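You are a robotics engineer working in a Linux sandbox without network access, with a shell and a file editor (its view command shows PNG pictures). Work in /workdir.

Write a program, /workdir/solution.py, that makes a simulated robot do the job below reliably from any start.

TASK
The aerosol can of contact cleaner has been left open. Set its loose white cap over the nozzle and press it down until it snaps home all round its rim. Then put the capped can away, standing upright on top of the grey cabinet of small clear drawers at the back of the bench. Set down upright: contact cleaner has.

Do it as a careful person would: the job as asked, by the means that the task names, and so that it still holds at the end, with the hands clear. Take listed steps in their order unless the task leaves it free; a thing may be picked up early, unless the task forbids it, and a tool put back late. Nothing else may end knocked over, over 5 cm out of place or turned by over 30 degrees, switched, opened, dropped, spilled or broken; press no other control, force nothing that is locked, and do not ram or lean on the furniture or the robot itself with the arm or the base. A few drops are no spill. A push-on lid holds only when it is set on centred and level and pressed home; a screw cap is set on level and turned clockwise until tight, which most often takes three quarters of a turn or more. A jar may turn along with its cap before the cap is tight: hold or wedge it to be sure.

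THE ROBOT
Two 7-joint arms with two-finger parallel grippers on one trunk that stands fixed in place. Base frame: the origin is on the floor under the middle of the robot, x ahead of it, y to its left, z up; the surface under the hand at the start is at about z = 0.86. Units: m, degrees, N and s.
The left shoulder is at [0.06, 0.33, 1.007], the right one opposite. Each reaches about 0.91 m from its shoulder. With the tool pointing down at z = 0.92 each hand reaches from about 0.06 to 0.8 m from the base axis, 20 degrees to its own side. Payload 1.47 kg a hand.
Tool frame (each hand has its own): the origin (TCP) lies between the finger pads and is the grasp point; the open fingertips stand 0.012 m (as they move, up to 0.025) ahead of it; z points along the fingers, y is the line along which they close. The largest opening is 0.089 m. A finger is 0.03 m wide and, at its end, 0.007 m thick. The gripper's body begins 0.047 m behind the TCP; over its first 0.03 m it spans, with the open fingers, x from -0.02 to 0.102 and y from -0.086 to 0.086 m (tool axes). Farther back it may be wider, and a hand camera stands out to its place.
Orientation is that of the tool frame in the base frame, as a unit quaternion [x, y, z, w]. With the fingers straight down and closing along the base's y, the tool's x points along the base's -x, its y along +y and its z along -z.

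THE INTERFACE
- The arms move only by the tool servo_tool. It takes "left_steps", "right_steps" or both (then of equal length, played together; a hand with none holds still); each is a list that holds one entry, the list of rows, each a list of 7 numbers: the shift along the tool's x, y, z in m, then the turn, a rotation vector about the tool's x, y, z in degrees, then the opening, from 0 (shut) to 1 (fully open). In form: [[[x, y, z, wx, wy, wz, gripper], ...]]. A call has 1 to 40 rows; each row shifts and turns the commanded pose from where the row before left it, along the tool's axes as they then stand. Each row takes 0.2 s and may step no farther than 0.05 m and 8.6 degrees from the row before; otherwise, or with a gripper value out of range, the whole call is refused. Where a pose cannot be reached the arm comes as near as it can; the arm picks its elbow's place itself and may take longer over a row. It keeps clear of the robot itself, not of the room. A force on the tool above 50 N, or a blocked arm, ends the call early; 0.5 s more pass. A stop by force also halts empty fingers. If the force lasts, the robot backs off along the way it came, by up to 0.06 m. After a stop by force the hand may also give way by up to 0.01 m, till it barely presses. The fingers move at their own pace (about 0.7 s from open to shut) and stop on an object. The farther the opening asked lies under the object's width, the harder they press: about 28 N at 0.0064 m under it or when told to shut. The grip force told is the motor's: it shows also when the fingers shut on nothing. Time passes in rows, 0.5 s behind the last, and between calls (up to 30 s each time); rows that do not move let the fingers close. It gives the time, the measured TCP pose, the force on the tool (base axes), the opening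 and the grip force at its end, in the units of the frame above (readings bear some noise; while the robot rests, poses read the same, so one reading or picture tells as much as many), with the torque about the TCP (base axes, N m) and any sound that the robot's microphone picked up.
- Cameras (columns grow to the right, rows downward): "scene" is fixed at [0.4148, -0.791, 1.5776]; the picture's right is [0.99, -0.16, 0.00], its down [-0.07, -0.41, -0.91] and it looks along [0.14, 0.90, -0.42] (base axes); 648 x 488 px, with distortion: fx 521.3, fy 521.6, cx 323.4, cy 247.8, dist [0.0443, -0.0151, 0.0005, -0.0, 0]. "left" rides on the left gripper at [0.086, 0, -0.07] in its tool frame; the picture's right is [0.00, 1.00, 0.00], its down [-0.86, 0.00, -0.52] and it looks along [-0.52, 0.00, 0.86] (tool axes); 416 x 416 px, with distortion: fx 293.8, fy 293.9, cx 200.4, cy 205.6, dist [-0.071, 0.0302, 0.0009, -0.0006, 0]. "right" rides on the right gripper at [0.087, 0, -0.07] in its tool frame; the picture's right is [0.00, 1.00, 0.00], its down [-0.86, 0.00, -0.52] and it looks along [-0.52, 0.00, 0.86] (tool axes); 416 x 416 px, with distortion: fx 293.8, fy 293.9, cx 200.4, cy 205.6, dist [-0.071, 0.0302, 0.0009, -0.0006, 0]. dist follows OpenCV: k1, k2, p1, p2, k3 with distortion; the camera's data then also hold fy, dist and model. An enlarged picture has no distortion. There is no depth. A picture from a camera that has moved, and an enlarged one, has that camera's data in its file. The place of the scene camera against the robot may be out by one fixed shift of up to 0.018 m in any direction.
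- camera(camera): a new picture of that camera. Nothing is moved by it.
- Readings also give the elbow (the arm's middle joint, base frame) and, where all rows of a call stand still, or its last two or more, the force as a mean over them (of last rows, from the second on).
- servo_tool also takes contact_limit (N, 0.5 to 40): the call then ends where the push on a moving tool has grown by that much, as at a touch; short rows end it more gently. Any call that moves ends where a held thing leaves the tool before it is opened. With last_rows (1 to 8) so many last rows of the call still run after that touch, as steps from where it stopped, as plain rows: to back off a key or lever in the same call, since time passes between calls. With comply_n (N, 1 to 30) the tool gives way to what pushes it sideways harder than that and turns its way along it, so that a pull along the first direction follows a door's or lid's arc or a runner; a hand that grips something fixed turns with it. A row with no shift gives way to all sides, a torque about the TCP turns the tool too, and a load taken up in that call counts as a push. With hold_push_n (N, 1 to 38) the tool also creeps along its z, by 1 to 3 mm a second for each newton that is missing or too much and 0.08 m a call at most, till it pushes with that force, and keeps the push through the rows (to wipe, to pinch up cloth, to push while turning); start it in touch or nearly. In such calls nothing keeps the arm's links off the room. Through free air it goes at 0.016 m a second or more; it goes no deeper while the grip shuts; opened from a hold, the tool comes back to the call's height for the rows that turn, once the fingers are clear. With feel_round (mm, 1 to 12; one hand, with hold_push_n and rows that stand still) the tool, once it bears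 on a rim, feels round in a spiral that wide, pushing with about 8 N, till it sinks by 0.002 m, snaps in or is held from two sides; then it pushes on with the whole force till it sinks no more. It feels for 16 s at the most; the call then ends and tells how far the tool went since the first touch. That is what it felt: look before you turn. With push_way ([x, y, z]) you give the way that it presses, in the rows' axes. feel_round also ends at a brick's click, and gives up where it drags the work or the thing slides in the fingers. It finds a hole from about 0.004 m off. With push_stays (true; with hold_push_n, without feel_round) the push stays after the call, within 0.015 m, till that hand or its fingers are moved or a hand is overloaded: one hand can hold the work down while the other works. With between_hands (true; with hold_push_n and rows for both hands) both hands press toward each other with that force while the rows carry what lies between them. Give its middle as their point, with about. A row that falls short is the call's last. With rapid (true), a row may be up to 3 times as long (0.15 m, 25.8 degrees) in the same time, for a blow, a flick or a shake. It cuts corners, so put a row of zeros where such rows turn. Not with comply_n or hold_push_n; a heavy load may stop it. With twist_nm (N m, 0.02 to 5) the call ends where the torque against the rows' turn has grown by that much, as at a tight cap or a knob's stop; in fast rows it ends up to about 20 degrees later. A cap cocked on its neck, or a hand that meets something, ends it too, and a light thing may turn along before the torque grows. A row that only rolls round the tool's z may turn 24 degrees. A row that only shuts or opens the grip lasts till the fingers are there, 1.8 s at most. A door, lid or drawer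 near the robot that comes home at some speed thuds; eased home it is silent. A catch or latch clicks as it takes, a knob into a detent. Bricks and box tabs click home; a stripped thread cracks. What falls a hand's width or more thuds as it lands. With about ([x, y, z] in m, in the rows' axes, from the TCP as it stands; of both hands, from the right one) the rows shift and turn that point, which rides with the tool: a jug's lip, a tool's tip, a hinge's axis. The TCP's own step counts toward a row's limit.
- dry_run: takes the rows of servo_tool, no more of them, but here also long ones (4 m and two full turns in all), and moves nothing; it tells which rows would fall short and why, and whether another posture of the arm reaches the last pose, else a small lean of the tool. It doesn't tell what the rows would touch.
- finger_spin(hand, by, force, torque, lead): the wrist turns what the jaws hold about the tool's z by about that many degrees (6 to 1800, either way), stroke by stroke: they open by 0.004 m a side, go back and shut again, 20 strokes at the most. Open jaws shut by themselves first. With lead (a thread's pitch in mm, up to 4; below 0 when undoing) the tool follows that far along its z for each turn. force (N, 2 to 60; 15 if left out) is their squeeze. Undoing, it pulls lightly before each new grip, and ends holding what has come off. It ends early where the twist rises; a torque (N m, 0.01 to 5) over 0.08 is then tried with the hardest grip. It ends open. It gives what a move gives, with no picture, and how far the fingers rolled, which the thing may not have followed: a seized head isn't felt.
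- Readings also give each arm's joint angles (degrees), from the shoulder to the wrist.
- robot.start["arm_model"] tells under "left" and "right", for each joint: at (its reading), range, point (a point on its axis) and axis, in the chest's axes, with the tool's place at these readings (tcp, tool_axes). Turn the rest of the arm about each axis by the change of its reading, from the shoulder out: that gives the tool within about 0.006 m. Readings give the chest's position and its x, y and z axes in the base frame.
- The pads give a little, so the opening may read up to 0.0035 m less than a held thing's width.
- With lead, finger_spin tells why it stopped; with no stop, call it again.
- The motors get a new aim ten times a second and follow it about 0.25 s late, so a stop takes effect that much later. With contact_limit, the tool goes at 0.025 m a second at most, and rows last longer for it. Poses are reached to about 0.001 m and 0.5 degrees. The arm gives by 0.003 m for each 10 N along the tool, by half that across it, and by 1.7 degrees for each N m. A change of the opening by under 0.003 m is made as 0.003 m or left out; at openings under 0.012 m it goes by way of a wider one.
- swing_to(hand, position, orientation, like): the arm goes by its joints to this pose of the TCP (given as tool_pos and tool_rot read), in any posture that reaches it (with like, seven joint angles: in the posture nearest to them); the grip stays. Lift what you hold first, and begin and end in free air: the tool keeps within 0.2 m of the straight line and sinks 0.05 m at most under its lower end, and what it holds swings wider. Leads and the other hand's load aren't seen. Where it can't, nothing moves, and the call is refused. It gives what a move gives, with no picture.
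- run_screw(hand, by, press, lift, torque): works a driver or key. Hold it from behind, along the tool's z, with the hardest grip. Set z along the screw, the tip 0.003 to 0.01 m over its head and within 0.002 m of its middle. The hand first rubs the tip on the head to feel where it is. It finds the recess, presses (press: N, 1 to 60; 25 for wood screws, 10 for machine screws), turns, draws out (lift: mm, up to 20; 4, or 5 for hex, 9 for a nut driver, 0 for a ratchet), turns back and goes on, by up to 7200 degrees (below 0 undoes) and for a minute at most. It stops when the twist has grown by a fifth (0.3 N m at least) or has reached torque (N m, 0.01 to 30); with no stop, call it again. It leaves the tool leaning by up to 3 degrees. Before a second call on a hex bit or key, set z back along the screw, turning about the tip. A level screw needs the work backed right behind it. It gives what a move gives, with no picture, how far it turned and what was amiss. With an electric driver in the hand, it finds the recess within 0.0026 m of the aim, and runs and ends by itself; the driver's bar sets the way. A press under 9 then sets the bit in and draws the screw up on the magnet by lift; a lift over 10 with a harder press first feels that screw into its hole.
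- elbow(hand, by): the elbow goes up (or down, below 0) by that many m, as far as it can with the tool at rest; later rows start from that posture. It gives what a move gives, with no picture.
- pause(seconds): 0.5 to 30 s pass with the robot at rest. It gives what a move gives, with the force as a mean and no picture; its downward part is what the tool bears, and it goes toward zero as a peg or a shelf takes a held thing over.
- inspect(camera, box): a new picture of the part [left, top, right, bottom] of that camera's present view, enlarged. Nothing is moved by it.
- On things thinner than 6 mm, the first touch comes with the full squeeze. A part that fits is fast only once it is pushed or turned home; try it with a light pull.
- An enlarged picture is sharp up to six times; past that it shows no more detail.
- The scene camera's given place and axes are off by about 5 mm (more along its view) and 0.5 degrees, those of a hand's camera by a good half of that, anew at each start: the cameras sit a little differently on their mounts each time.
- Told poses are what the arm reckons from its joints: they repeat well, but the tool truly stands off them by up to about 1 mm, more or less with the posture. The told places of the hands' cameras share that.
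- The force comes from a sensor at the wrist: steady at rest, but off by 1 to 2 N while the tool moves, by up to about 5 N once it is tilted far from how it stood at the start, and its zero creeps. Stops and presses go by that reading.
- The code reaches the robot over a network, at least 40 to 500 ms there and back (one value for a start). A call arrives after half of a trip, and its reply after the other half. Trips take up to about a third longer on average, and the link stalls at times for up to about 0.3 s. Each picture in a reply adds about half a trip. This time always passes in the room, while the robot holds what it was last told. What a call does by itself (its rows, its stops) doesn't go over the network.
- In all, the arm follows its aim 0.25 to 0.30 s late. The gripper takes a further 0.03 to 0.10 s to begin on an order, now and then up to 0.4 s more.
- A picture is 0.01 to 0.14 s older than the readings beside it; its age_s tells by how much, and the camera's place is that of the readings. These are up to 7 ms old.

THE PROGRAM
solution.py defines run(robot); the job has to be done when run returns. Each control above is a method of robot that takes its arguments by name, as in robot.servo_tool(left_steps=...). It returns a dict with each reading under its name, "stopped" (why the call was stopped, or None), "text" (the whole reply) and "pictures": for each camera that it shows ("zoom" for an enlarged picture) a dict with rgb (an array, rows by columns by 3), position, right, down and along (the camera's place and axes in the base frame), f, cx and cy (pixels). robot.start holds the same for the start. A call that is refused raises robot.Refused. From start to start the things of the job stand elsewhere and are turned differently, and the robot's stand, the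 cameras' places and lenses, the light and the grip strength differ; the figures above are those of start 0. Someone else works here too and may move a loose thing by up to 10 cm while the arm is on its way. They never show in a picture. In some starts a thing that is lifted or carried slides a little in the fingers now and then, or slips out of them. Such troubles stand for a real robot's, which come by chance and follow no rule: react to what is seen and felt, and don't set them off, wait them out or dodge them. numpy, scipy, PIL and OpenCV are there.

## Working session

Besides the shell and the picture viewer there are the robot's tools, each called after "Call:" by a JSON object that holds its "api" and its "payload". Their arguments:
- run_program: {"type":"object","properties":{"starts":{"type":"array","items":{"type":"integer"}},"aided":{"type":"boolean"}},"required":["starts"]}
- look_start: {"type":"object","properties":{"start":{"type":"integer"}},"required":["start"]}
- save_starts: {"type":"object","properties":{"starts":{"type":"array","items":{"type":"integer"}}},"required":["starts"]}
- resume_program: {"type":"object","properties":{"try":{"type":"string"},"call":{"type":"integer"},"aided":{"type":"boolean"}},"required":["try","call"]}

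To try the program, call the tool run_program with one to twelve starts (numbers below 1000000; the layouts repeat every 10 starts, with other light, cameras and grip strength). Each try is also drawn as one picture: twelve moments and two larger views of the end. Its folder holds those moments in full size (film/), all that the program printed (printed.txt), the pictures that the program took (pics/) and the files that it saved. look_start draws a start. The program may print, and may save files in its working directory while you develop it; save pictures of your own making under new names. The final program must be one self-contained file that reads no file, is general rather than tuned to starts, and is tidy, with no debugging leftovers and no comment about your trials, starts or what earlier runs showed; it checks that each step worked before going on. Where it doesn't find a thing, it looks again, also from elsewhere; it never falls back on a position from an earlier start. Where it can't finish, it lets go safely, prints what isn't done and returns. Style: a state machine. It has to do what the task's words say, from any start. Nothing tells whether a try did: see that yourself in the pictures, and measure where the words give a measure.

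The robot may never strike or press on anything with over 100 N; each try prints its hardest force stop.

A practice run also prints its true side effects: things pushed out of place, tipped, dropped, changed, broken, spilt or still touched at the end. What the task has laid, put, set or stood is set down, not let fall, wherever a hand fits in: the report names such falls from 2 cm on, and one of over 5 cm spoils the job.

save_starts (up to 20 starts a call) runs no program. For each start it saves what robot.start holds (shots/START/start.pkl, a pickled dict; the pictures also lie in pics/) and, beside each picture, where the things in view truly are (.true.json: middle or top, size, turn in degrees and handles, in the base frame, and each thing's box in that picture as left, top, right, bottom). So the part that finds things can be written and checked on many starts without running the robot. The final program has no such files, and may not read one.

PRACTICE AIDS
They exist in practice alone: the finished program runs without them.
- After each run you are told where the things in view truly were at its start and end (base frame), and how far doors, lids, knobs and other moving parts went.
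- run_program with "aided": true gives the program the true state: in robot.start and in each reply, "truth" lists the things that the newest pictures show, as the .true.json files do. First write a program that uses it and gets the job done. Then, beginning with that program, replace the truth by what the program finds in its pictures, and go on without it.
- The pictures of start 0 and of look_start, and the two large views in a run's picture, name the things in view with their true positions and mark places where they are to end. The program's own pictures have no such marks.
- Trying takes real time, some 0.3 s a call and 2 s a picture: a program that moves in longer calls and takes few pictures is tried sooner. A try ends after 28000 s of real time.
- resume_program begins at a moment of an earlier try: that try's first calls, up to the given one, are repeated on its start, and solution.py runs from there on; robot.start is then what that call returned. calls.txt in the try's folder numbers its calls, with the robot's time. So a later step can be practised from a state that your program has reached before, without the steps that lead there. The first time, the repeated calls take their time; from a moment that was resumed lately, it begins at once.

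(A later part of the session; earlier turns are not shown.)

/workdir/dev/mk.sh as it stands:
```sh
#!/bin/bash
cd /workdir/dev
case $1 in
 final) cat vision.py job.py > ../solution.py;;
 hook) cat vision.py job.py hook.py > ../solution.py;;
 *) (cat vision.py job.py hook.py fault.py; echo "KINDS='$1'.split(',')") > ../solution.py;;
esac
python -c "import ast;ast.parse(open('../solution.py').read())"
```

Call:
{"api": "run_program", "payload": {"starts": [3110,4221,5332,6443,7554,8665,9776,1887,2998,4109]}}

```text
start 3110: the program ran to its end; ended at 109 s after 60 calls; force stops 0; side effects: none; picture: runs/023_start3110/film.png
truly, at the start (base frame, m): contact cleaner can middle [0.374, 0.024, 0.941], turned 51.0 degrees; small parts cabinet top top [0.864, 0.055, 1.16], turned -90.0 degrees
truly, at the end (base frame, m): contact cleaner can middle [0.843, -0.067, 1.241], turned -10.0 degrees; small parts cabinet top top [0.864, 0.055, 1.16], turned -90.0 degrees; lid middle [0.843, -0.067, 1.314], turned -151.0 degrees; tape measure middle [0.879, -0.37, 1.301], turned -90.0 degrees; top right small parts cabinet drawer middle [0.859, -0.091, 1.108], slid to 0.0 (shut 0.0, open 0.125); top third small parts cabinet drawer middle [0.859, 0.006, 1.108], slid to 0.0 (shut 0.0, open 0.125); second right small parts cabinet drawer middle [0.859, -0.091, 1.035], slid to 0.0 (shut 0.0, open 0.125); second third small parts cabinet drawer middle [0.859, 0.006, 1.035], slid to 0.0 (shut 0.0, open 0.125); insulating tape middle [0.836, 0.166, 1.329], turned -71.0 degrees; top second small parts cabinet drawer middle [0.859, 0.103, 1.108], slid to 0.0 (shut 0.0, open 0.125); third right small parts cabinet drawer middle [0.859, -0.091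, 0.962], slid to 0.0 (shut 0.0, open 0.125); sponge middle [0.46, 0.48, 0.876]; input valve middle [0.535, -0.43, 0.954], turned -90.0 degrees
truly, parts that move: joint yoke turns from -40 (shut) to 40 (open) degrees: 2.2 at the start, 2.2 to 2.2 on the way, 2.2 at the end; input selector turns from -55 (shut) to 55 (open) degrees: -55 at the start, -55 to -55 on the way, -55 at the end; top right small parts cabinet drawer slides from 0 (shut) to 125 (open) mm: 0 at the start, 0 to 0 on the way, 0 at the end; top third small parts cabinet drawer slides from 0 (shut) to 125 (open) mm: 0 at the start, 0 to 0 on the way, 0 at the end; second right small parts cabinet drawer slides from 0 (shut) to 125 (open) mm: 0 at the start, 0 to 0 on the way, 0 at the end; second third small parts cabinet drawer slides from 0 (shut) to 125 (open) mm: 0 at the start, 0 to 0 on the way, 0 at the end; top second small parts cabinet drawer slides from 0 (shut) to 125 (open) mm: 0 at the start, 0 to 0 on the way, 0 at the end; third right small parts cabinet drawer slides from 0 (shut) to 125 (open) mm: 0 at the start, 0 to 0 on the way, 0 at the end

start 4221: the program ran to its end; ended at 98 s after 64 calls; force stops 0; side effects: none; picture: runs/023_start4221/film.png
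truly, at the start (base frame, m): contact cleaner can middle [0.249, 0.077, 0.941], turned -129.0 degrees; small parts cabinet top top [0.864, 0.105, 1.16], turned -90.0 degrees; input valve middle [0.535, -0.38, 0.954], turned -90.0 degrees; driver valve middle [0.535, -0.435, 0.96], turned -90.0 degrees; output valve middle [0.535, -0.49, 0.969], turned -90.0 degrees; input selector middle [0.475, -0.37, 0.891], turned to -55.0 degrees (shut -55.0, open 55.0); volume knob middle [0.475, -0.435, 0.891], turned to -135.0 degrees (shut -135.0, open 135.0); flat screwdriver middle [0.425, -0.48, 0.875], turned -87.0 degrees; felt oil applicator middle [0.23, -0.51, 0.886], turned -90.0 degrees; screw dish middle [0.485, -0.17, 0.881], turned -90.0 degrees; tin of oiled felt middle [0.33, -0.555, 0.866], turned -90.0 degrees; lid middle [0.29, -0.07, 0.883], turned -90.0 degrees; valve amplifier middle [0.579, -0.48, 0.924], turned -90.0 degrees; red terminal thumb nut middle [0.52, -0.605, 0.935], turned -90.0 degrees; dummy load middle [0.542, -0.59, 0.928], turned -90.0 degrees
truly, at the end (base frame, m): contact cleaner can middle [0.847, -0.017, 1.241], turned 154.0 degrees; small parts cabinet top top [0.864, 0.105, 1.16], turned -90.0 degrees; lid middle [0.847, -0.017, 1.313], turned -167.0 degrees; tape measure middle [0.879, -0.32, 1.301], turned -90.0 degrees; top right small parts cabinet drawer middle [0.859, -0.04, 1.108], slid to 0.0 (shut 0.0, open 0.125); spanner middle [0.91, -0.385, 1.379], turned 168.0 degrees; adjustable spanner middle [0.914, -0.133, 1.567], turned -175.0 degrees; stubby screwdriver middle [0.879, -0.48, 1.284], turned -90.0 degrees; spanner middle [0.91, -0.309, 1.582], turned 168.0 degrees; top third small parts cabinet drawer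 middle [0.859, 0.057, 1.108], slid to 0.0 (shut 0.0, open 0.125); second right small parts cabinet drawer middle [0.859, -0.04, 1.035], slid to 0.0 (shut 0.0, open 0.125); second third small parts cabinet drawer middle [0.859, 0.057, 1.035], slid to 0.0 (shut 0.0, open 0.125); insulating tape middle [0.836, 0.216, 1.329], turned -71.0 degrees; third right small parts cabinet drawer middle [0.859, -0.04, 0.962], slid to 0.0 (shut 0.0, open 0.125); top second small parts cabinet drawer middle [0.859, 0.154, 1.108], slid to 0.0 (shut 0.0, open 0.125); drive pulley middle [0.45, 0.335, 0.867], turned -90.0 degrees
truly, parts that move: input selector turns from -55 (shut) to 55 (open) degrees: -55 at the start, -55 to -55 on the way, -55 at the end; volume knob turns from -135 (shut) to 135 (open) degrees: -135 at the start, -135 to -135 on the way, -135 at the end; joint yoke turns from -40 (shut) to 40 (open) degrees: 2.2 at the start, 2.2 to 2.2 on the way, 2.2 at the end; top right small parts cabinet drawer slides from 0 (shut) to 125 (open) mm: 0 at the start, 0 to 0 on the way, 0 at the end; top third small parts cabinet drawer slides from 0 (shut) to 125 (open) mm: 0 at the start, 0 to 0 on the way, 0 at the end; second right small parts cabinet drawer slides from 0 (shut) to 125 (open) mm: 0 at the start, 0 to 0 on the way, 0 at the end; second third small parts cabinet drawer slides from 0 (shut) to 125 (open) mm: 0 at the start, 0 to 0 on the way, 0 at the end; top second small parts cabinet drawer slides from 0 (shut) to 125 (open) mm: 0 at the start, 0 to 0 on the way, 0 at the end

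start 5332: the program ran to its end; ended at 110 s after 60 calls; force stops 0; side effects: none; picture: runs/023_start5332/film.png
truly, at the start (base frame, m): contact cleaner can middle [0.218, 0.051, 0.941], turned -70.0 degrees; small parts cabinet top top [0.864, 0.055, 1.16], turned -90.0 degrees
truly, at the end (base frame, m): contact cleaner can middle [0.847, -0.068, 1.241], turned -155.0 degrees; small parts cabinet top top [0.864, 0.055, 1.16], turned -90.0 degrees; lid middle [0.847, -0.068, 1.313], turned -175.0 degrees; tape measure middle [0.879, -0.37, 1.301], turned -90.0 degrees; top right small parts cabinet drawer middle [0.859, -0.09, 1.108], slid to 0.0 (shut 0.0, open 0.125); spanner middle [0.91, -0.435, 1.379], turned 168.0 degrees; adjustable spanner middle [0.914, -0.183, 1.567], turned -175.0 degrees; top third small parts cabinet drawer middle [0.859, 0.007, 1.108], slid to 0.0 (shut 0.0, open 0.125); stubby screwdriver middle [0.879, -0.53, 1.284], turned -90.0 degrees; second right small parts cabinet drawer middle [0.859, -0.09, 1.035], slid to 0.0 (shut 0.0, open 0.125); second third small parts cabinet drawer middle [0.859, 0.007, 1.035], slid to 0.0 (shut 0.0, open 0.125); insulating tape middle [0.836, 0.166, 1.329], turned -71.0 degrees; test key middle [0.622, -0.278, 0.901], slid to -0.0 (shut 0.0, open 0.002); third right small parts cabinet drawer middle [0.859, -0.09, 0.962], slid to 0.0 (shut 0.0, open 0.125); top second small parts cabinet drawer middle [0.859, 0.104, 1.108], slid to 0.0 (shut 0.0, open 0.125); sponge middle [0.46, 0.48, 0.876]
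truly, parts that move: joint yoke turns from -40 (shut) to 40 (open) degrees: 2.2 at the start, 2.2 to 2.2 on the way, 2.2 at the end; input selector turns from -55 (shut) to 55 (open) degrees: -55 at the start, -55 to -55 on the way, -55 at the end; test key slides from 0 (shut) to 2 (open) mm: -0 at the start, -0 to -0 on the way, -0 at the end; top right small parts cabinet drawer slides from 0 (shut) to 125 (open) mm: 0 at the start, 0 to 0 on the way, 0 at the end; top third small parts cabinet drawer slides from 0 (shut) to 125 (open) mm: 0 at the start, 0 to 0 on the way, 0 at the end; second right small parts cabinet drawer slides from 0 (shut) to 125 (open) mm: 0 at the start, 0 to 0 on the way, 0 at the end; second third small parts cabinet drawer slides from 0 (shut) to 125 (open) mm: 0 at the start, 0 to 0 on the way, 0 at the end; top second small parts cabinet drawer slides from 0 (shut) to 125 (open) mm: 0 at the start, 0 to 0 on the way, 0 at the end

start 6443: the program ran to its end; ended at 130 s after 82 calls; force stops 0; side effects: none; picture: runs/023_start6443/film.png
truly, at the start (base frame, m): contact cleaner can middle [0.394, 0.059, 0.941], turned -10.0 degrees; small parts cabinet top top [0.864, 0.055, 1.16], turned -90.0 degrees
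truly, at the end (base frame, m): contact cleaner can middle [0.846, -0.071, 1.241], turned -61.0 degrees; small parts cabinet top top [0.864, 0.055, 1.16], turned -90.0 degrees; lid middle [0.846, -0.071, 1.313], turned -140.0 degrees; tape measure middle [0.879, -0.37, 1.301], turned -90.0 degrees; top right small parts cabinet drawer middle [0.859, -0.091, 1.108], slid to 0.0 (shut 0.0, open 0.125); adjustable spanner middle [0.914, -0.183, 1.567], turned -175.0 degrees; top third small parts cabinet drawer middle [0.859, 0.006, 1.108], slid to 0.0 (shut 0.0, open 0.125); second right small parts cabinet drawer middle [0.859, -0.091, 1.035], slid to 0.0 (shut 0.0, open 0.125); second third small parts cabinet drawer middle [0.859, 0.006, 1.035], slid to 0.0 (shut 0.0, open 0.125); insulating tape middle [0.836, 0.166, 1.329], turned -71.0 degrees; third right small parts cabinet drawer middle [0.859, -0.091, 0.962], slid to 0.0 (shut 0.0, open 0.125); top second small parts cabinet drawer middle [0.859, 0.103, 1.108], slid to 0.0 (shut 0.0, open 0.125); sponge middle [0.46, 0.48, 0.876]; input valve middle [0.535, -0.43, 0.954], turned -90.0 degrees
truly, parts that move: joint yoke turns from -40 (shut) to 40 (open) degrees: 2.2 at the start, 2.2 to 2.2 on the way, 2.2 at the end; input selector turns from -55 (shut) to 55 (open) degrees: -55 at the start, -55 to -55 on the way, -55 at the end; top right small parts cabinet drawer slides from 0 (shut) to 125 (open) mm: 0 at the start, 0 to 0 on the way, 0 at the end; top third small parts cabinet drawer slides from 0 (shut) to 125 (open) mm: 0 at the start, 0 to 0 on the way, 0 at the end; second right small parts cabinet drawer slides from 0 (shut) to 125 (open) mm: 0 at the start, 0 to 0 on the way, 0 at the end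; second third small parts cabinet drawer slides from 0 (shut) to 125 (open) mm: 0 at the start, 0 to 0 on the way, 0 at the end; top second small parts cabinet drawer slides from 0 (shut) to 125 (open) mm: 0 at the start, 0 to 0 on the way, 0 at the end; third right small parts cabinet drawer slides from 0 (shut) to 125 (open) mm: 0 at the start, 0 to 0 on the way, 0 at the end
carry_can: the can has slid too far in the fingers

start 7554: the program ran to its end; ended at 125 s after 72 calls; force stops 0; side effects: none; picture: runs/023_start7554/film.png
truly, at the start (base frame, m): contact cleaner can middle [0.192, -0.016, 0.941], turned 11.0 degrees; small parts cabinet top top [0.864, 0.005, 1.16], turned -90.0 degrees; sponge middle [0.46, 0.43, 0.876]; drive pulley middle [0.45, 0.235, 0.867], turned -90.0 degrees; brass gear middle [0.48, 0.29, 0.866], turned -90.0 degrees; nylon pinion middle [0.51, 0.225, 0.866], turned -90.0 degrees; stripped tape transport middle [0.465, 0.15, 0.868], turned -87.0 degrees; bath lid middle [0.518, 0.66, 0.992], turned to -0.0 degrees (shut 0.0, open 100.0)
truly, at the end (base frame, m): contact cleaner can middle [0.848, -0.119, 1.241], turned -80.0 degrees; small parts cabinet top top [0.864, 0.005, 1.16], turned -90.0 degrees; lid middle [0.848, -0.119, 1.313], turned 179.0 degrees; tape measure middle [0.879, -0.42, 1.301], turned -90.0 degrees; top right small parts cabinet drawer middle [0.859, -0.141, 1.108], slid to 0.0 (shut 0.0, open 0.125); adjustable spanner middle [0.914, -0.233, 1.567], turned -175.0 degrees; spanner middle [0.91, -0.485, 1.379], turned 168.0 degrees; top third small parts cabinet drawer middle [0.859, -0.044, 1.108], slid to 0.0 (shut 0.0, open 0.125); second right small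 parts cabinet drawer middle [0.859, -0.141, 1.035], slid to 0.0 (shut 0.0, open 0.125); spanner middle [0.909, -0.409, 1.582], turned 168.0 degrees; stubby screwdriver middle [0.879, -0.58, 1.284], turned -90.0 degrees; insulating tape middle [0.836, 0.116, 1.329], turned -71.0 degrees; second third small parts cabinet drawer middle [0.859, -0.044, 1.035], slid to 0.0 (shut 0.0, open 0.125); top second small parts cabinet drawer middle [0.859, 0.053, 1.108], slid to 0.0 (shut 0.0, open 0.125); test key middle [0.622, -0.328, 0.901], slid to -0.0 (shut 0.0, open 0.002); third right small parts cabinet drawer middle [0.859, -0.141, 0.962], slid to 0.0 (shut 0.0, open 0.125)
truly, parts that move: bath lid turns from 0 (shut) to 100 (open) degrees: -0 at the start, -0 to -0 on the way, -0 at the end; joint yoke turns from -40 (shut) to 40 (open) degrees: 2.2 at the start, 2.2 to 2.2 on the way, 2.2 at the end; input selector turns from -55 (shut) to 55 (open) degrees: -55 at the start, -55 to -55 on the way, -55 at the end; test key slides from 0 (shut) to 2 (open) mm: -0 at the start, -0 to -0 on the way, -0 at the end; top right small parts cabinet drawer slides from 0 (shut) to 125 (open) mm: 0 at the start, 0 to 0 on the way, 0 at the end; top third small parts cabinet drawer slides from 0 (shut) to 125 (open) mm: 0 at the start, 0 to 0 on the way, 0 at the end; second right small parts cabinet drawer slides from 0 (shut) to 125 (open) mm: 0 at the start, 0 to 0 on the way, 0 at the end; second third small parts cabinet drawer slides from 0 (shut) to 125 (open) mm: 0 at the start, 0 to 0 on the way, 0 at the end
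carry_can: the held thing slipped out of the fingers

start 8665: the program ran to its end; ended at 122 s after 60 calls; force stops 0; side effects: none; picture: runs/023_start8665/film.png
truly, at the start (base frame, m): contact cleaner can middle [0.379, 0.041, 0.941], turned 22.0 degrees; small parts cabinet top top [0.864, 0.055, 1.16], turned -90.0 degrees; drive pulley middle [0.45, 0.285, 0.867], turned -90.0 degrees; brass gear middle [0.48, 0.34, 0.866], turned -90.0 degrees; sponge middle [0.46, 0.48, 0.876]; nylon pinion middle [0.51, 0.275, 0.866], turned -90.0 degrees; stripped tape transport middle [0.465, 0.2, 0.868], turned -87.0 degrees
truly, at the end (base frame, m): contact cleaner can middle [0.847, -0.069, 1.241], turned -42.0 degrees; small parts cabinet top top [0.864, 0.055, 1.16], turned -90.0 degrees; lid middle [0.848, -0.07, 1.314], turned -153.0 degrees; tape measure middle [0.879, -0.37, 1.301], turned -90.0 degrees; top right small parts cabinet drawer middle [0.859, -0.09, 1.108], slid to 0.0 (shut 0.0, open 0.125); spanner middle [0.91, -0.435, 1.379], turned 168.0 degrees; adjustable spanner middle [0.914, -0.183, 1.567], turned -175.0 degrees; top third small parts cabinet drawer middle [0.859, 0.007, 1.108], slid to 0.0 (shut 0.0, open 0.125); second right small parts cabinet drawer middle [0.859, -0.09, 1.035], slid to 0.0 (shut 0.0, open 0.125); stubby screwdriver middle [0.879, -0.53, 1.284], turned -90.0 degrees; spanner middle [0.91, -0.359, 1.582], turned 168.0 degrees; second third small parts cabinet drawer middle [0.859, 0.007, 1.035], slid to 0.0 (shut 0.0, open 0.125); insulating tape middle [0.836, 0.166, 1.329], turned -71.0 degrees; test key middle [0.622, -0.278, 0.901], slid to -0.0 (shut 0.0, open 0.002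); third right small parts cabinet drawer middle [0.859, -0.09, 0.962], slid to 0.0 (shut 0.0, open 0.125); top second small parts cabinet drawer middle [0.859, 0.104, 1.108], slid to 0.0 (shut 0.0, open 0.125)
truly, parts that move: joint yoke turns from -40 (shut) to 40 (open) degrees: 2.2 at the start, 2.2 to 2.2 on the way, 2.2 at the end; input selector turns from -55 (shut) to 55 (open) degrees: -55 at the start, -55 to -55 on the way, -55 at the end; test key slides from 0 (shut) to 2 (open) mm: -0 at the start, -0 to -0 on the way, -0 at the end; top right small parts cabinet drawer slides from 0 (shut) to 125 (open) mm: 0 at the start, 0 to 0 on the way, 0 at the end; top third small parts cabinet drawer slides from 0 (shut) to 125 (open) mm: 0 at the start, 0 to 0 on the way, 0 at the end; second right small parts cabinet drawer slides from 0 (shut) to 125 (open) mm: 0 at the start, 0 to 0 on the way, 0 at the end; second third small parts cabinet drawer slides from 0 (shut) to 125 (open) mm: 0 at the start, 0 to 0 on the way, 0 at the end; top second small parts cabinet drawer slides from 0 (shut) to 125 (open) mm: 0 at the start, 0 to 0 on the way, 0 at the end

start 9776: the program ran to its end; ended at 107 s after 57 calls; force stops 0; side effects: none; picture: runs/023_start9776/film.png
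truly, at the start (base frame, m): contact cleaner can middle [0.238, -0.008, 0.941], turned 32.0 degrees; small parts cabinet top top [0.864, 0.005, 1.16], turned -90.0 degrees; sponge middle [0.46, 0.43, 0.876]; brass gear middle [0.48, 0.29, 0.866], turned -90.0 degrees; drive pulley middle [0.45, 0.235, 0.867], turned -90.0 degrees; nylon pinion middle [0.51, 0.225, 0.866], turned -90.0 degrees; dryer door middle [0.688, 0.389, 0.938], turned to 0.0 degrees (shut 0.0, open 110.0); stripped tape transport middle [0.465, 0.15, 0.868], turned -87.0 degrees; bath lid middle [0.518, 0.66, 0.992], turned to -0.0 degrees (shut 0.0, open 100.0); dryer start key middle [0.693, 0.27, 0.901], slid to -0.0 (shut 0.0, open 0.002); bath start key middle [0.448, 0.615, 0.901], slid to -0.0 (shut 0.0, open 0.002); new M3 x 14 screw middle [0.816, 0.168, 1.093], turned 87.0 degrees
truly, at the end (base frame, m): contact cleaner can middle [0.841, -0.118, 1.241], turned -54.0 degrees; small parts cabinet top top [0.864, 0.005, 1.16], turned -90.0 degrees; lid middle [0.842, -0.118, 1.314], turned -176.0 degrees; top right small parts cabinet drawer middle [0.859, -0.14, 1.108], slid to 0.0 (shut 0.0, open 0.125); new M5 nut middle [0.815, -0.028, 1.093], turned -79.0 degrees; top third small parts cabinet drawer middle [0.859, -0.043, 1.108], slid to 0.0 (shut 0.0, open 0.125); second right small parts cabinet drawer middle [0.859, -0.14, 1.035], slid to 0.0 (shut 0.0, open 0.125); insulating tape middle [0.836, 0.116, 1.329], turned -71.0 degrees; second third small parts cabinet drawer middle [0.859, -0.043, 1.035], slid to 0.0 (shut 0.0, open 0.125); top second small parts cabinet drawer middle [0.859, 0.054, 1.108], slid to 0.0 (shut 0.0, open 0.125); test key middle [0.622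, -0.328, 0.901], slid to -0.0 (shut 0.0, open 0.002); sponge middle [0.46, 0.43, 0.876]; third right small parts cabinet drawer middle [0.859, -0.14, 0.962], slid to 0.0 (shut 0.0, open 0.125)
truly, parts that move: dryer door turns from 0 (shut) to 110 (open) degrees: 0 at the start, 0 to 0 on the way, 0 at the end; bath lid turns from 0 (shut) to 100 (open) degrees: -0 at the start, -0 to -0 on the way, -0 at the end; dryer start key slides from 0 (shut) to 2 (open) mm: -0 at the start, -0 to -0 on the way, -0 at the end; bath start key slides from 0 (shut) to 2 (open) mm: -0 at the start, -0 to -0 on the way, -0 at the end; joint yoke turns from -40 (shut) to 40 (open) degrees: 2.2 at the start, 2.2 to 2.2 on the way, 2.2 at the end; input selector turns from -55 (shut) to 55 (open) degrees: -55 at the start, -55 to -55 on the way, -55 at the end; test key slides from 0 (shut) to 2 (open) mm: -0 at the start, -0 to -0 on the way, -0 at the end; top right small parts cabinet drawer slides from 0 (shut) to 125 (open) mm: 0 at the start, 0 to 0 on the way, 0 at the end

start 1887: the program ran to its end; ended at 113 s after 63 calls; force stops 0; side effects: none; picture: runs/023_start1887/film.png
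truly, at the start (base frame, m): contact cleaner can middle [0.257, 0.133, 0.941], turned 84.0 degrees; small parts cabinet top top [0.864, 0.105, 1.16], turned -90.0 degrees; input valve middle [0.535, -0.38, 0.954], turned -90.0 degrees; driver valve middle [0.535, -0.435, 0.96], turned -90.0 degrees; output valve middle [0.535, -0.49, 0.969], turned -90.0 degrees; input selector middle [0.475, -0.37, 0.891], turned to -55.0 degrees (shut -55.0, open 55.0); volume knob middle [0.475, -0.435, 0.891], turned to -135.0 degrees (shut -135.0, open 135.0); flat screwdriver middle [0.425, -0.48, 0.875], turned -87.0 degrees; felt oil applicator middle [0.23, -0.51, 0.886], turned -90.0 degrees; screw dish middle [0.485, -0.17, 0.881], turned -90.0 degrees; tin of oiled felt middle [0.33, -0.555, 0.866], turned -90.0 degrees; lid middle [0.29, -0.07, 0.883], turned -90.0 degrees; valve amplifier middle [0.579, -0.48, 0.924], turned -90.0 degrees; red terminal thumb nut middle [0.52, -0.605, 0.935], turned -90.0 degrees; dummy load middle [0.542, -0.59, 0.928], turned -90.0 degrees
truly, at the end (base frame, m): contact cleaner can middle [0.839, -0.015, 1.241], turned 10.0 degrees; small parts cabinet top top [0.864, 0.105, 1.16], turned -90.0 degrees; lid middle [0.839, -0.015, 1.313], turned -164.0 degrees; tape measure middle [0.879, -0.32, 1.301], turned -90.0 degrees; top right small parts cabinet drawer middle [0.859, -0.04, 1.108], slid to 0.0 (shut 0.0, open 0.125); spanner middle [0.91, -0.385, 1.379], turned 168.0 degrees; adjustable spanner middle [0.914, -0.133, 1.567], turned -175.0 degrees; stubby screwdriver middle [0.879, -0.48, 1.284], turned -90.0 degrees; top third small parts cabinet drawer middle [0.859, 0.057, 1.108], slid to 0.0 (shut 0.0, open 0.125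); spanner middle [0.91, -0.309, 1.582], turned 168.0 degrees; second right small parts cabinet drawer middle [0.859, -0.04, 1.035], slid to 0.0 (shut 0.0, open 0.125); second third small parts cabinet drawer middle [0.859, 0.057, 1.035], slid to 0.0 (shut 0.0, open 0.125); insulating tape middle [0.836, 0.216, 1.329], turned -71.0 degrees; test key middle [0.622, -0.228, 0.901], slid to -0.0 (shut 0.0, open 0.002); third right small parts cabinet drawer middle [0.859, -0.04, 0.962], slid to 0.0 (shut 0.0, open 0.125); top second small parts cabinet drawer middle [0.859, 0.154, 1.108], slid to 0.0 (shut 0.0, open 0.125)
truly, parts that move: input selector turns from -55 (shut) to 55 (open) degrees: -55 at the start, -55 to -55 on the way, -55 at the end; volume knob turns from -135 (shut) to 135 (open) degrees: -135 at the start, -135 to -135 on the way, -135 at the end; joint yoke turns from -40 (shut) to 40 (open) degrees: 2.2 at the start, 2.2 to 2.2 on the way, 2.2 at the end; test key slides from 0 (shut) to 2 (open) mm: -0 at the start, -0 to -0 on the way, -0 at the end; top right small parts cabinet drawer slides from 0 (shut) to 125 (open) mm: 0 at the start, 0 to 0 on the way, 0 at the end; top third small parts cabinet drawer slides from 0 (shut) to 125 (open) mm: 0 at the start, 0 to 0 on the way, 0 at the end; second right small parts cabinet drawer slides from 0 (shut) to 125 (open) mm: 0 at the start, 0 to 0 on the way, 0 at the end; second third small parts cabinet drawer slides from 0 (shut) to 125 (open) mm: 0 at the start, 0 to 0 on the way, 0 at the end

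start 2998: the program ran to its end; ended at 123 s after 63 calls; force stops 0; side effects: none; picture: runs/023_start2998/film.png
truly, at the start (base frame, m): contact cleaner can middle [0.276, 0.081, 0.941], turned -67.0 degrees; small parts cabinet top top [0.864, 0.105, 1.16], turned -90.0 degrees; input valve middle [0.535, -0.38, 0.954], turned -90.0 degrees; driver valve middle [0.535, -0.435, 0.96], turned -90.0 degrees; output valve middle [0.535, -0.49, 0.969], turned -90.0 degrees; input selector middle [0.475, -0.37, 0.891], turned to -55.0 degrees (shut -55.0, open 55.0); volume knob middle [0.475, -0.435, 0.891], turned to -135.0 degrees (shut -135.0, open 135.0); flat screwdriver middle [0.425, -0.48, 0.875], turned -87.0 degrees; felt oil applicator middle [0.23, -0.51, 0.886], turned -90.0 degrees; screw dish middle [0.485, -0.17, 0.881], turned -90.0 degrees; tin of oiled felt middle [0.33, -0.555, 0.866], turned -90.0 degrees; lid middle [0.29, -0.07, 0.883], turned -90.0 degrees; valve amplifier middle [0.579, -0.48, 0.924], turned -90.0 degrees; red terminal thumb nut middle [0.52, -0.605, 0.935], turned -90.0 degrees; dummy load middle [0.542, -0.59, 0.928], turned -90.0 degrees
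truly, at the end (base frame, m): contact cleaner can middle [0.838, -0.013, 1.241], turned -140.0 degrees; small parts cabinet top top [0.864, 0.105, 1.16], turned -90.0 degrees; lid middle [0.838, -0.013, 1.314], turned -163.0 degrees; tape measure middle [0.879, -0.32, 1.301], turned -90.0 degrees; top right small parts cabinet drawer middle [0.859, -0.04, 1.108], slid to 0.0 (shut 0.0, open 0.125); spanner middle [0.91, -0.385, 1.379], turned 168.0 degrees; adjustable spanner middle [0.914, -0.133, 1.567], turned -175.0 degrees; stubby screwdriver middle [0.879, -0.48, 1.284], turned -90.0 degrees; spanner middle [0.91, -0.309, 1.582], turned 168.0 degrees; top third small parts cabinet drawer middle [0.859, 0.057, 1.108], slid to 0.0 (shut 0.0, open 0.125); second right small parts cabinet drawer middle [0.859, -0.04, 1.035], slid to 0.0 (shut 0.0, open 0.125); second third small parts cabinet drawer middle [0.859, 0.057, 1.035], slid to 0.0 (shut 0.0, open 0.125); insulating tape middle [0.836, 0.216, 1.329], turned -71.0 degrees; test key middle [0.622, -0.228, 0.901], slid to -0.0 (shut 0.0, open 0.002); third right small parts cabinet drawer middle [0.859, -0.04, 0.962], slid to 0.0 (shut 0.0, open 0.125); top second small parts cabinet drawer middle [0.859, 0.154, 1.108], slid to 0.0 (shut 0.0, open 0.125)
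truly, parts that move: input selector turns from -55 (shut) to 55 (open) degrees: -55 at the start, -55 to -55 on the way, -55 at the end; volume knob turns from -135 (shut) to 135 (open) degrees: -135 at the start, -135 to -135 on the way, -135 at the end; joint yoke turns from -40 (shut) to 40 (open) degrees: 2.2 at the start, 2.2 to 2.2 on the way, 2.2 at the end; top right small parts cabinet drawer slides from 0 (shut) to 125 (open) mm: 0 at the start, 0 to 0 on the way, 0 at the end; top third small parts cabinet drawer slides from 0 (shut) to 125 (open) mm: 0 at the start, 0 to 0 on the way, 0 at the end; second right small parts cabinet drawer slides from 0 (shut) to 125 (open) mm: 0 at the start, 0 to 0 on the way, 0 at the end; second third small parts cabinet drawer slides from 0 (shut) to 125 (open) mm: 0 at the start, 0 to 0 on the way, 0 at the end; top second small parts cabinet drawer slides from 0 (shut) to 125 (open) mm: 0 at the start, 0 to 0 on the way, 0 at the end

start 4109: the program ran to its end; ended at 99 s after 60 calls; force stops 0; side effects: none; picture: runs/023_start4109/film.png
truly, at the start (base frame, m): contact cleaner can middle [0.353, 0.06, 0.941], turned 89.0 degrees; small parts cabinet top top [0.864, 0.055, 1.16], turned -90.0 degrees; drive pulley middle [0.45, 0.285, 0.867], turned -90.0 degrees; brass gear middle [0.48, 0.34, 0.866], turned -90.0 degrees; sponge middle [0.46, 0.48, 0.876]; nylon pinion middle [0.51, 0.275, 0.866], turned -90.0 degrees; stripped tape transport middle [0.465, 0.2, 0.868], turned -87.0 degrees
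truly, at the end (base frame, m): contact cleaner can middle [0.843, -0.066, 1.241], turned 24.0 degrees; small parts cabinet top top [0.864, 0.055, 1.16], turned -90.0 degrees; lid middle [0.843, -0.067, 1.314], turned -155.0 degrees; tape measure middle [0.879, -0.37, 1.301], turned -90.0 degrees; top right small parts cabinet drawer middle [0.859, -0.091, 1.108], slid to 0.0 (shut 0.0, open 0.125); spanner middle [0.91, -0.435, 1.379], turned 168.0 degrees; adjustable spanner middle [0.914, -0.183, 1.567], turned -175.0 degrees; top third small parts cabinet drawer middle [0.859, 0.006, 1.108], slid to 0.0 (shut 0.0, open 0.125); second right small parts cabinet drawer middle [0.859, -0.091, 1.035], slid to 0.0 (shut 0.0, open 0.125); stubby screwdriver middle [0.879, -0.53, 1.284], turned -90.0 degrees; spanner middle [0.909, -0.359, 1.582], turned 168.0 degrees; insulating tape middle [0.836, 0.166, 1.329], turned -71.0 degrees; second third small parts cabinet drawer middle [0.859, 0.006, 1.035], slid to 0.0 (shut 0.0, open 0.125); test key middle [0.622, -0.278, 0.901], slid to -0.0 (shut 0.0, open 0.002); top second small parts cabinet drawer middle [0.859, 0.103, 1.108], slid to 0.0 (shut 0.0, open 0.125); third right small parts cabinet drawer middle [0.859, -0.091, 0.962], slid to 0.0 (shut 0.0, open 0.125)
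truly, parts that move: joint yoke turns from -40 (shut) to 40 (open) degrees: 2.2 at the start, 2.2 to 2.2 on the way, 2.2 at the end; input selector turns from -55 (shut) to 55 (open) degrees: -55 at the start, -55 to -55 on the way, -55 at the end; test key slides from 0 (shut) to 2 (open) mm: -0 at the start, -0 to -0 on the way, -0 at the end; top right small parts cabinet drawer slides from 0 (shut) to 125 (open) mm: 0 at the start, 0 to 0 on the way, 0 at the end; top third small parts cabinet drawer slides from 0 (shut) to 125 (open) mm: 0 at the start, 0 to 0 on the way, 0 at the end; second right small parts cabinet drawer slides from 0 (shut) to 125 (open) mm: 0 at the start, 0 to 0 on the way, 0 at the end; second third small parts cabinet drawer slides from 0 (shut) to 125 (open) mm: 0 at the start, 0 to 0 on the way, 0 at the end; top second small parts cabinet drawer slides from 0 (shut) to 125 (open) mm: 0 at the start, 0 to 0 on the way, 0 at the end
```

View /workdir/runs/023_start7554/film.png

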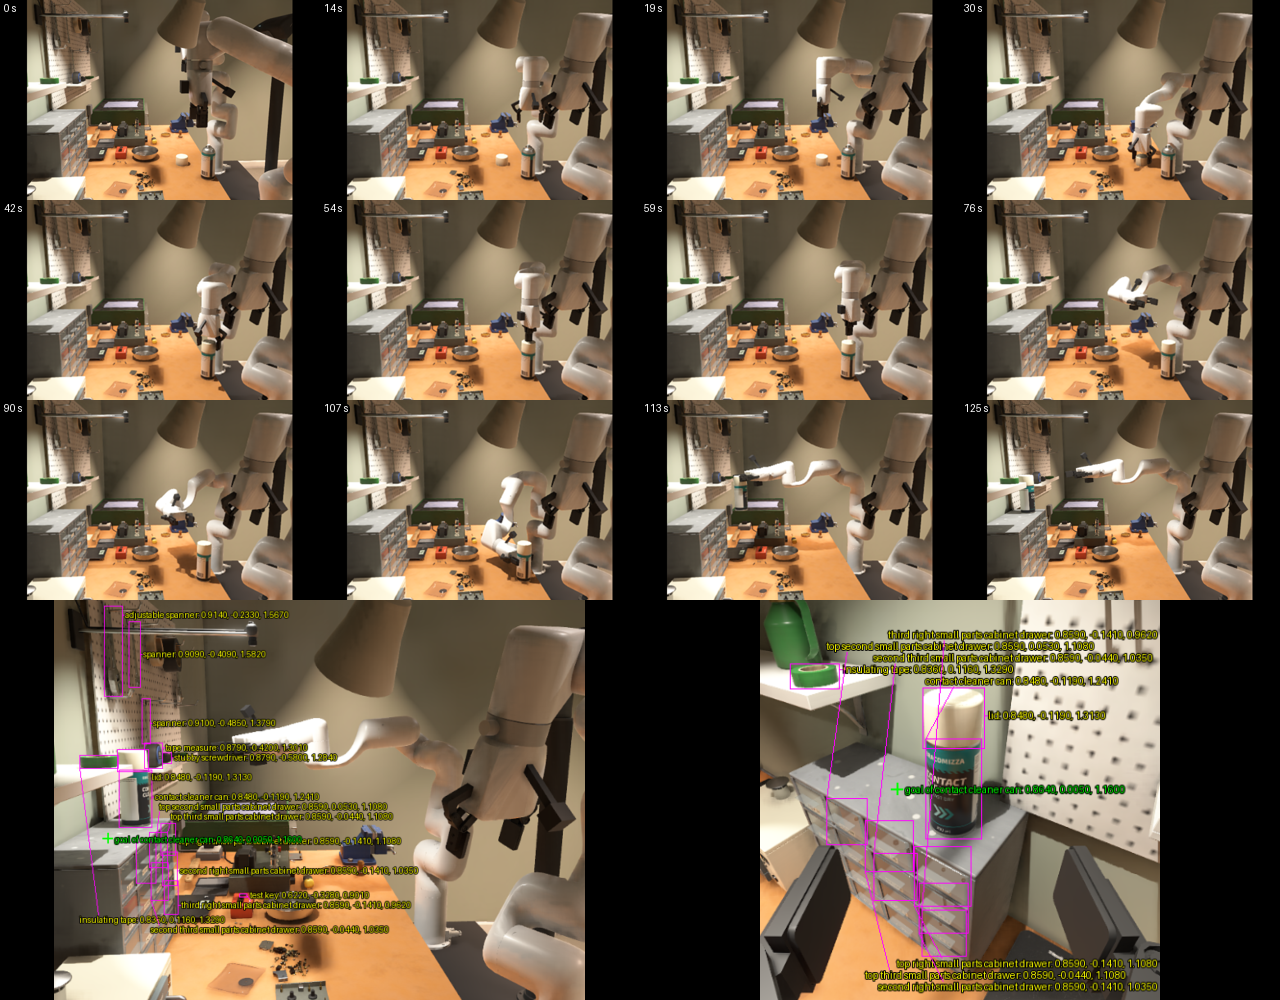

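View /workdir/runs/023_start6443/film.png

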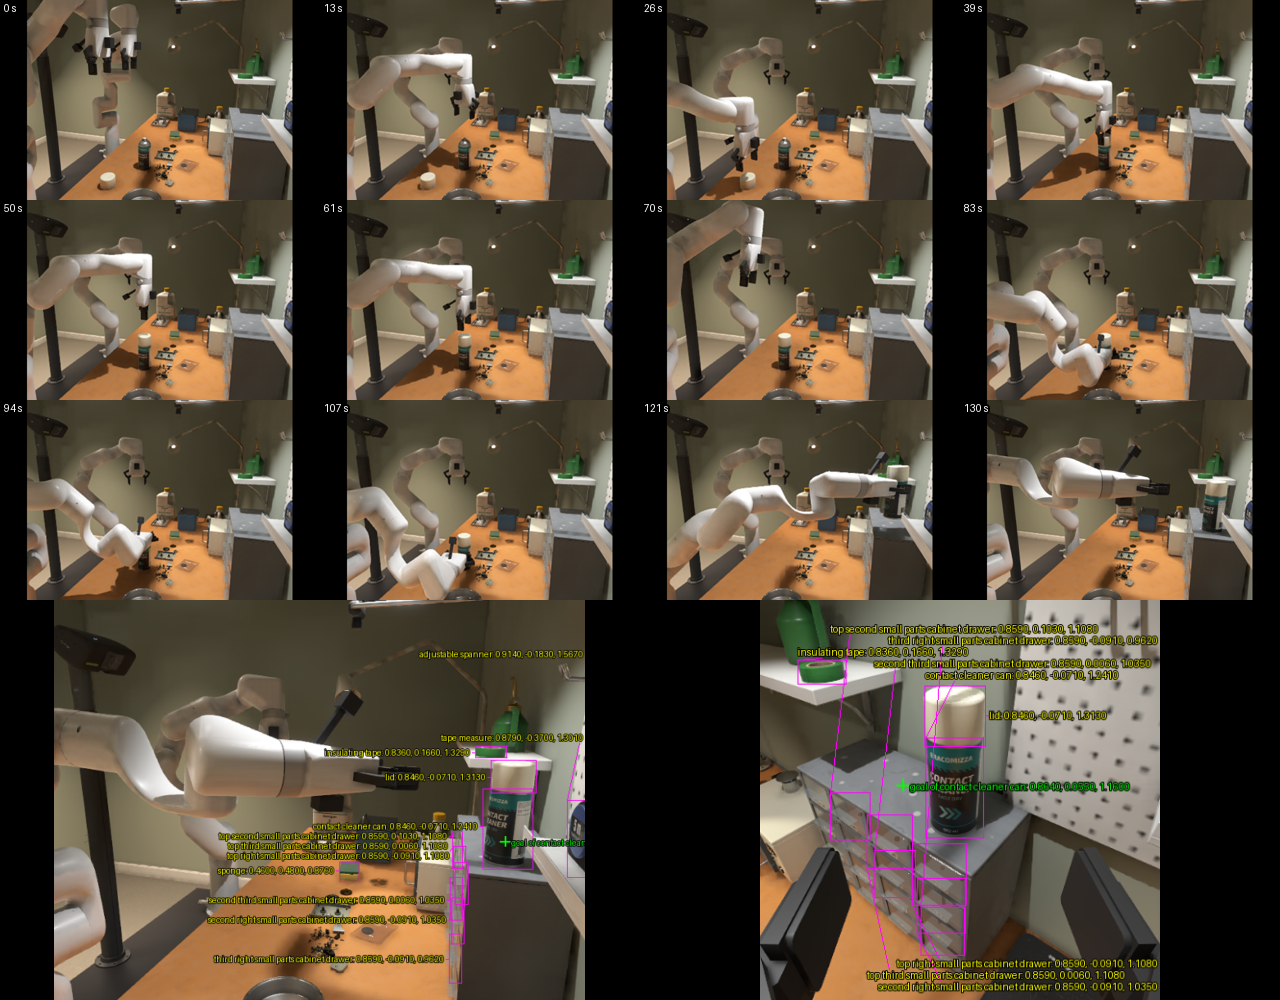

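```bash
cd /workdir/runs; for s in 023_start*; do echo $s pull-tests: $(grep -c pause $s/calls.txt) $(cat $s/printed.txt | tr '\n' ' '); done; sed -n 44,72p 023_start7554/calls.txt | tr '\n' ';'; ls 023_start7554/pics 023_start7554/film | tr '\n' ' '
```

```text
023_start1887 pull-tests: 0
023_start2998 pull-tests: 0
023_start3110 pull-tests: 0
023_start4109 pull-tests: 0
023_start4221 pull-tests: 0
023_start5332 pull-tests: 0
023_start6443 pull-tests: 0 carry_can: the can has slid too far in the fingers
023_start7554 pull-tests: 0 carry_can: the held thing slipped out of the fingers
023_start8665 pull-tests: 0
023_start9776 pull-tests: 0
44 76.5 s camera;45 78.3 s servo_tool;46 78.5 s camera;47 84.5 s servo_tool;48 86.0 s servo_tool;49 86.2 s dry_run;50 88.0 s servo_tool;51 89.9 s servo_tool;52 90.8 s servo_tool;53 93.5 s swing_to;54 93.7 s camera;55 93.9 s camera;56 98.8 s swing_to;57 99.0 s dry_run;58 99.1 s camera;59 101.0 s servo_tool;60 101.2 s camera;61 107.2 s servo_tool;62 108.9 s servo_tool;63 109.1 s dry_run;64 113.3 s servo_tool;65 113.5 s camera;66 116.1 s servo_tool;67 118.4 s servo_tool;68 118.6 s camera;69 120.4 s servo_tool;70 122.6 s servo_tool;71 124.7 s servo_tool;72 124.9 s camera;023_start7554/film: 00_0s.png 01_14s.png 02_19s.png 03_30s.png 04_42s.png 05_54s.png 06_59s.png 07_76s.png 08_90s.png 09_107s.png 10_113s.png 11_125s.png  023_start7554/pics: 000_left.json 000_left.png 000_right.json 000_right.png 000_scene.json 000_scene.png 004_right.json 004_right.png 005_left.json 005_left.png 008_right.json 008_right.png 010_right.json 010_right.png 013_right.json 013_right.png 015_right.json 015_right.png 018_right.json 018_right.png 025_right.json 025_right.png 031_right.json 031_right.png 034_right.json 034_right.png 046_right.json 046_right.png 049_right.json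 049_right.png 051_right.json 051_right.png 052_left.json 052_left.png 056_right.json 056_right.png 058_right.json 058_right.png 068_right.json 068_right.png 069_left.json 069_left.png 073_right.json 073_right.png 075_right.json 075_right.png 082_right.json 082_right.png 085_right.json 085_right.png 090_right.json 090_right.png 
```

```bash
cd /workdir/dev; ./mk.sh movecap
```

```text
(no output)
```

Call:
{"api": "run_program", "payload": {"starts": [50,54,57], "aided": true}}

```text
start 50: the program ran to its end; ended at 315 s after 152 calls; force stops 0; side effects: lubricant can tipped; picture: runs/024_start50/film.png
truly, at the start (base frame, m): contact cleaner can middle [0.374, 0.024, 0.941], turned 51.0 degrees; small parts cabinet top top [0.864, 0.055, 1.16], turned -90.0 degrees
truly, at the end (base frame, m): contact cleaner can middle [0.326, 0.097, 0.893], turned 27.0 degrees; small parts cabinet top top [0.864, 0.055, 1.16], turned -90.0 degrees; lid middle [0.293, 0.161, 0.893], turned -153.0 degrees; 3 x 6 mm flange screw middle [0.455, 0.062, 0.862], turned 58.0 degrees; 2.5 x 6 mm flange screw middle [0.472, 0.072, 0.864], turned -89.0 degrees; thin panel nut middle [0.474, 0.094, 0.861], turned -70.0 degrees; catch block middle [0.483, 0.098, 0.864], turned -74.0 degrees; stripped tape transport middle [0.465, 0.2, 0.868], turned -87.0 degrees; channel bracket middle [0.509, 0.119, 0.864], turned -81.0 degrees; 3 x 6 mm flange screw middle [0.502, 0.064, 0.863], turned 71.0 degrees; push rivet middle [0.474, 0.006, 0.863], turned -37.0 degrees; 3.5 x 4 mm flange screw middle [0.498, 0.047, 0.864], turned -90.0 degrees; 4.5 x 6 mm washer screw middle [0.497, 0.033, 0.866], turned -127.0 degrees; 5 x 6 mm washer screw middle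 [0.503, 0.042, 0.865], turned -167.0 degrees; 4 x 8 mm tapping screw middle [0.506, 0.056, 0.862], turned 127.0 degrees; catch block middle [0.514, 0.083, 0.864], turned 70.0 degrees
truly, parts that move: joint yoke turns from -40 (shut) to 40 (open) degrees: 2.2 at the start, 2.2 to 2.2 on the way, 2.2 at the end; input selector turns from -55 (shut) to 55 (open) degrees: -55 at the start, -55 to -55 on the way, -55 at the end; volume knob turns from -135 (shut) to 135 (open) degrees: -135 at the start, -135 to -135 on the way, -135 at the end
FAULT movecap /024_start50
carry_can: the held thing slipped out of the fingers
stand_can_up stand_can_up: swing_to was refused: it found no way there; nothing moved
stand_can_up stand_can_up: swing_to was refused: it found no way there; nothing moved
stand_can_up stand_can_up: swing_to was refused: it found no way there; nothing moved
stand_can_up stand_can_up: swing_to was refused: it found no way there; nothing moved
stand_can_up stand_can_up: swing_to was refused: it found no way there; nothing moved
Not done: the cap is not pressed home on the can.
Not done: the can does not stand on the cabinet.

start 54: the program ran to its end; ended at 106 s after 58 calls; force stops 0; side effects: none; picture: runs/024_start54/film.png
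truly, at the start (base frame, m): contact cleaner can middle [0.192, -0.016, 0.941], turned 11.0 degrees; small parts cabinet top top [0.864, 0.005, 1.16], turned -90.0 degrees; sponge middle [0.46, 0.43, 0.876]; drive pulley middle [0.45, 0.235, 0.867], turned -90.0 degrees; brass gear middle [0.48, 0.29, 0.866], turned -90.0 degrees; nylon pinion middle [0.51, 0.225, 0.866], turned -90.0 degrees; stripped tape transport middle [0.465, 0.15, 0.868], turned -87.0 degrees; bath lid middle [0.518, 0.66, 0.992], turned to -0.0 degrees (shut 0.0, open 100.0)
truly, at the end (base frame, m): contact cleaner can middle [0.839, -0.116, 1.241], turned -83.0 degrees; small parts cabinet top top [0.864, 0.005, 1.16], turned -90.0 degrees; lid middle [0.839, -0.116, 1.313], turned 176.0 degrees; tape measure middle [0.879, -0.42, 1.301], turned -90.0 degrees; top right small parts cabinet drawer middle [0.859, -0.141, 1.108], slid to 0.0 (shut 0.0, open 0.125); adjustable spanner middle [0.914, -0.233, 1.567], turned -175.0 degrees; top third small parts cabinet drawer middle [0.859, -0.044, 1.108], slid to 0.0 (shut 0.0, open 0.125); second right small parts cabinet drawer middle [0.859, -0.141, 1.035], slid to 0.0 (shut 0.0, open 0.125); stubby screwdriver middle [0.879, -0.58, 1.284], turned -90.0 degrees; insulating tape middle [0.836, 0.116, 1.329], turned -71.0 degrees; second third small parts cabinet drawer middle [0.859, -0.044, 1.035], slid to 0.0 (shut 0.0, open 0.125); top second small parts cabinet drawer middle [0.859, 0.053, 1.108], slid to 0.0 (shut 0.0, open 0.125); sponge middle [0.46, 0.43, 0.876]; third right small parts cabinet drawer middle [0.859, -0.141, 0.962], slid to 0.0 (shut 0.0, open 0.125)
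truly, parts that move: bath lid turns from 0 (shut) to 100 (open) degrees: -0 at the start, -0 to -0 on the way, -0 at the end; joint yoke turns from -40 (shut) to 40 (open) degrees: 2.2 at the start, 2.2 to 2.2 on the way, 2.2 at the end; input selector turns from -55 (shut) to 55 (open) degrees: -55 at the start, -55 to -55 on the way, -55 at the end; top right small parts cabinet drawer slides from 0 (shut) to 125 (open) mm: 0 at the start, 0 to 0 on the way, 0 at the end; top third small parts cabinet drawer slides from 0 (shut) to 125 (open) mm: 0 at the start, 0 to 0 on the way, 0 at the end; second right small parts cabinet drawer slides from 0 (shut) to 125 (open) mm: 0 at the start, 0 to 0 on the way, 0 at the end; second third small parts cabinet drawer slides from 0 (shut) to 125 (open) mm: 0 at the start, 0 to 0 on the way, 0 at the end; top second small parts cabinet drawer slides from 0 (shut) to 125 (open) mm: 0 at the start, 0 to 0 on the way, 0 at the end
FAULT movecap /024_start54

start 57: the program ran to its end; ended at 175 s after 110 calls; force stops 0; side effects: none; picture: runs/024_start57/film.png
truly, at the start (base frame, m): contact cleaner can middle [0.257, 0.133, 0.941], turned 84.0 degrees; small parts cabinet top top [0.864, 0.105, 1.16], turned -90.0 degrees
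truly, at the end (base frame, m): contact cleaner can middle [0.257, 0.133, 0.941], turned 84.0 degrees; small parts cabinet top top [0.864, 0.105, 1.16], turned -90.0 degrees; lid middle [0.29, -0.07, 0.883], turned -90.0 degrees; screw dish middle [0.485, -0.17, 0.881], turned -90.0 degrees; push rivet middle [0.474, 0.056, 0.863], turned -37.0 degrees; thin panel nut middle [0.489, 0.052, 0.861], turned -72.0 degrees; 3.5 x 8 mm mushroom head screw middle [0.499, 0.047, 0.863], turned -58.0 degrees; universal joint middle [0.506, 0.059, 0.867], turned 86.0 degrees; 4.5 x 6 mm washer screw middle [0.497, 0.083, 0.866], turned -127.0 degrees; joint yoke middle [0.519, 0.053, 0.867], turned to 2.2 degrees (shut -40.0, open 40.0); 3.5 x 10 mm tapping screw middle [0.467, 0.121, 0.862], turned 167.0 degrees; 5 x 6 mm washer screw middle [0.503, 0.092, 0.865], turned -167.0 degrees; 3.5 x 4 mm flange screw middle [0.498, 0.097, 0.864], turned -90.0 degrees; roller bracket middle [0.544, 0.022, 0.865], turned -90.0 degrees; thin panel nut middle [0.518, 0.086, 0.861], turned -46.0 degrees; catch block middle [0.483, 0.148, 0.864], turned -74.0 degrees
truly, parts that move: joint yoke turns from -40 (shut) to 40 (open) degrees: 2.2 at the start, 2.2 to 2.2 on the way, 2.2 at the end; input selector turns from -55 (shut) to 55 (open) degrees: -55 at the start, -55 to -55 on the way, -55 at the end
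FAULT movecap /024_start57
take_cap: the views of it do not agree
take_cap: the views of it do not agree
take_cap: the views of it do not agree
take_cap: the views of it do not agree
take_cap: the views of it do not agree
Not done: the cap is not pressed home on the can.
Not done: the can does not stand on the cabinet.
```

```bash
cd /workdir/dev; ./mk.sh final; cmp ../solution.py ../runs/023_start4109/solution.py && echo "final restored, identical to the tested file"; grep -n "#" ../solution.py; grep -nE "truth|open\(|import " ../solution.py; wc -l ../solution.py
```

```text
final restored, identical to the tested file
16:# Sizes of the room and the things, in m.
20:CAP_SEAT = 0.130  # the cap's rim over the can's foot
22:BAND_HEIGHT = 0.111  # the teal band of the label over the can's foot
594:# Where to search (middle, half sides) and where to look from (TCP, pitch, yaw).
602:# How things are handled.
605:CAP_GRASP, CAN_GRASP = 0.028, 0.095  # the TCP over the thing's foot
607:CAN_SLOPE = 5  # degrees under level at which the fingers hold the can
608:CAP_TURN = 15, 28  # the fingers' pitch before the cap's quarter turn, and their slope after it
609:CROOKED = 8  # degrees of lean from which a cap on the can is set on anew
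613:# The least scores at which a sighting counts.
726:    # ---- finding things
826:    # ---- capping
945:    # ---- putting the can away
1039:    # ---- recovering
7:from collections import Counter, namedtuple
8:from contextlib import suppress
10:import cv2
11:import numpy as np
12:from scipy.spatial.transform import Rotation
1235 ../solution.py
```

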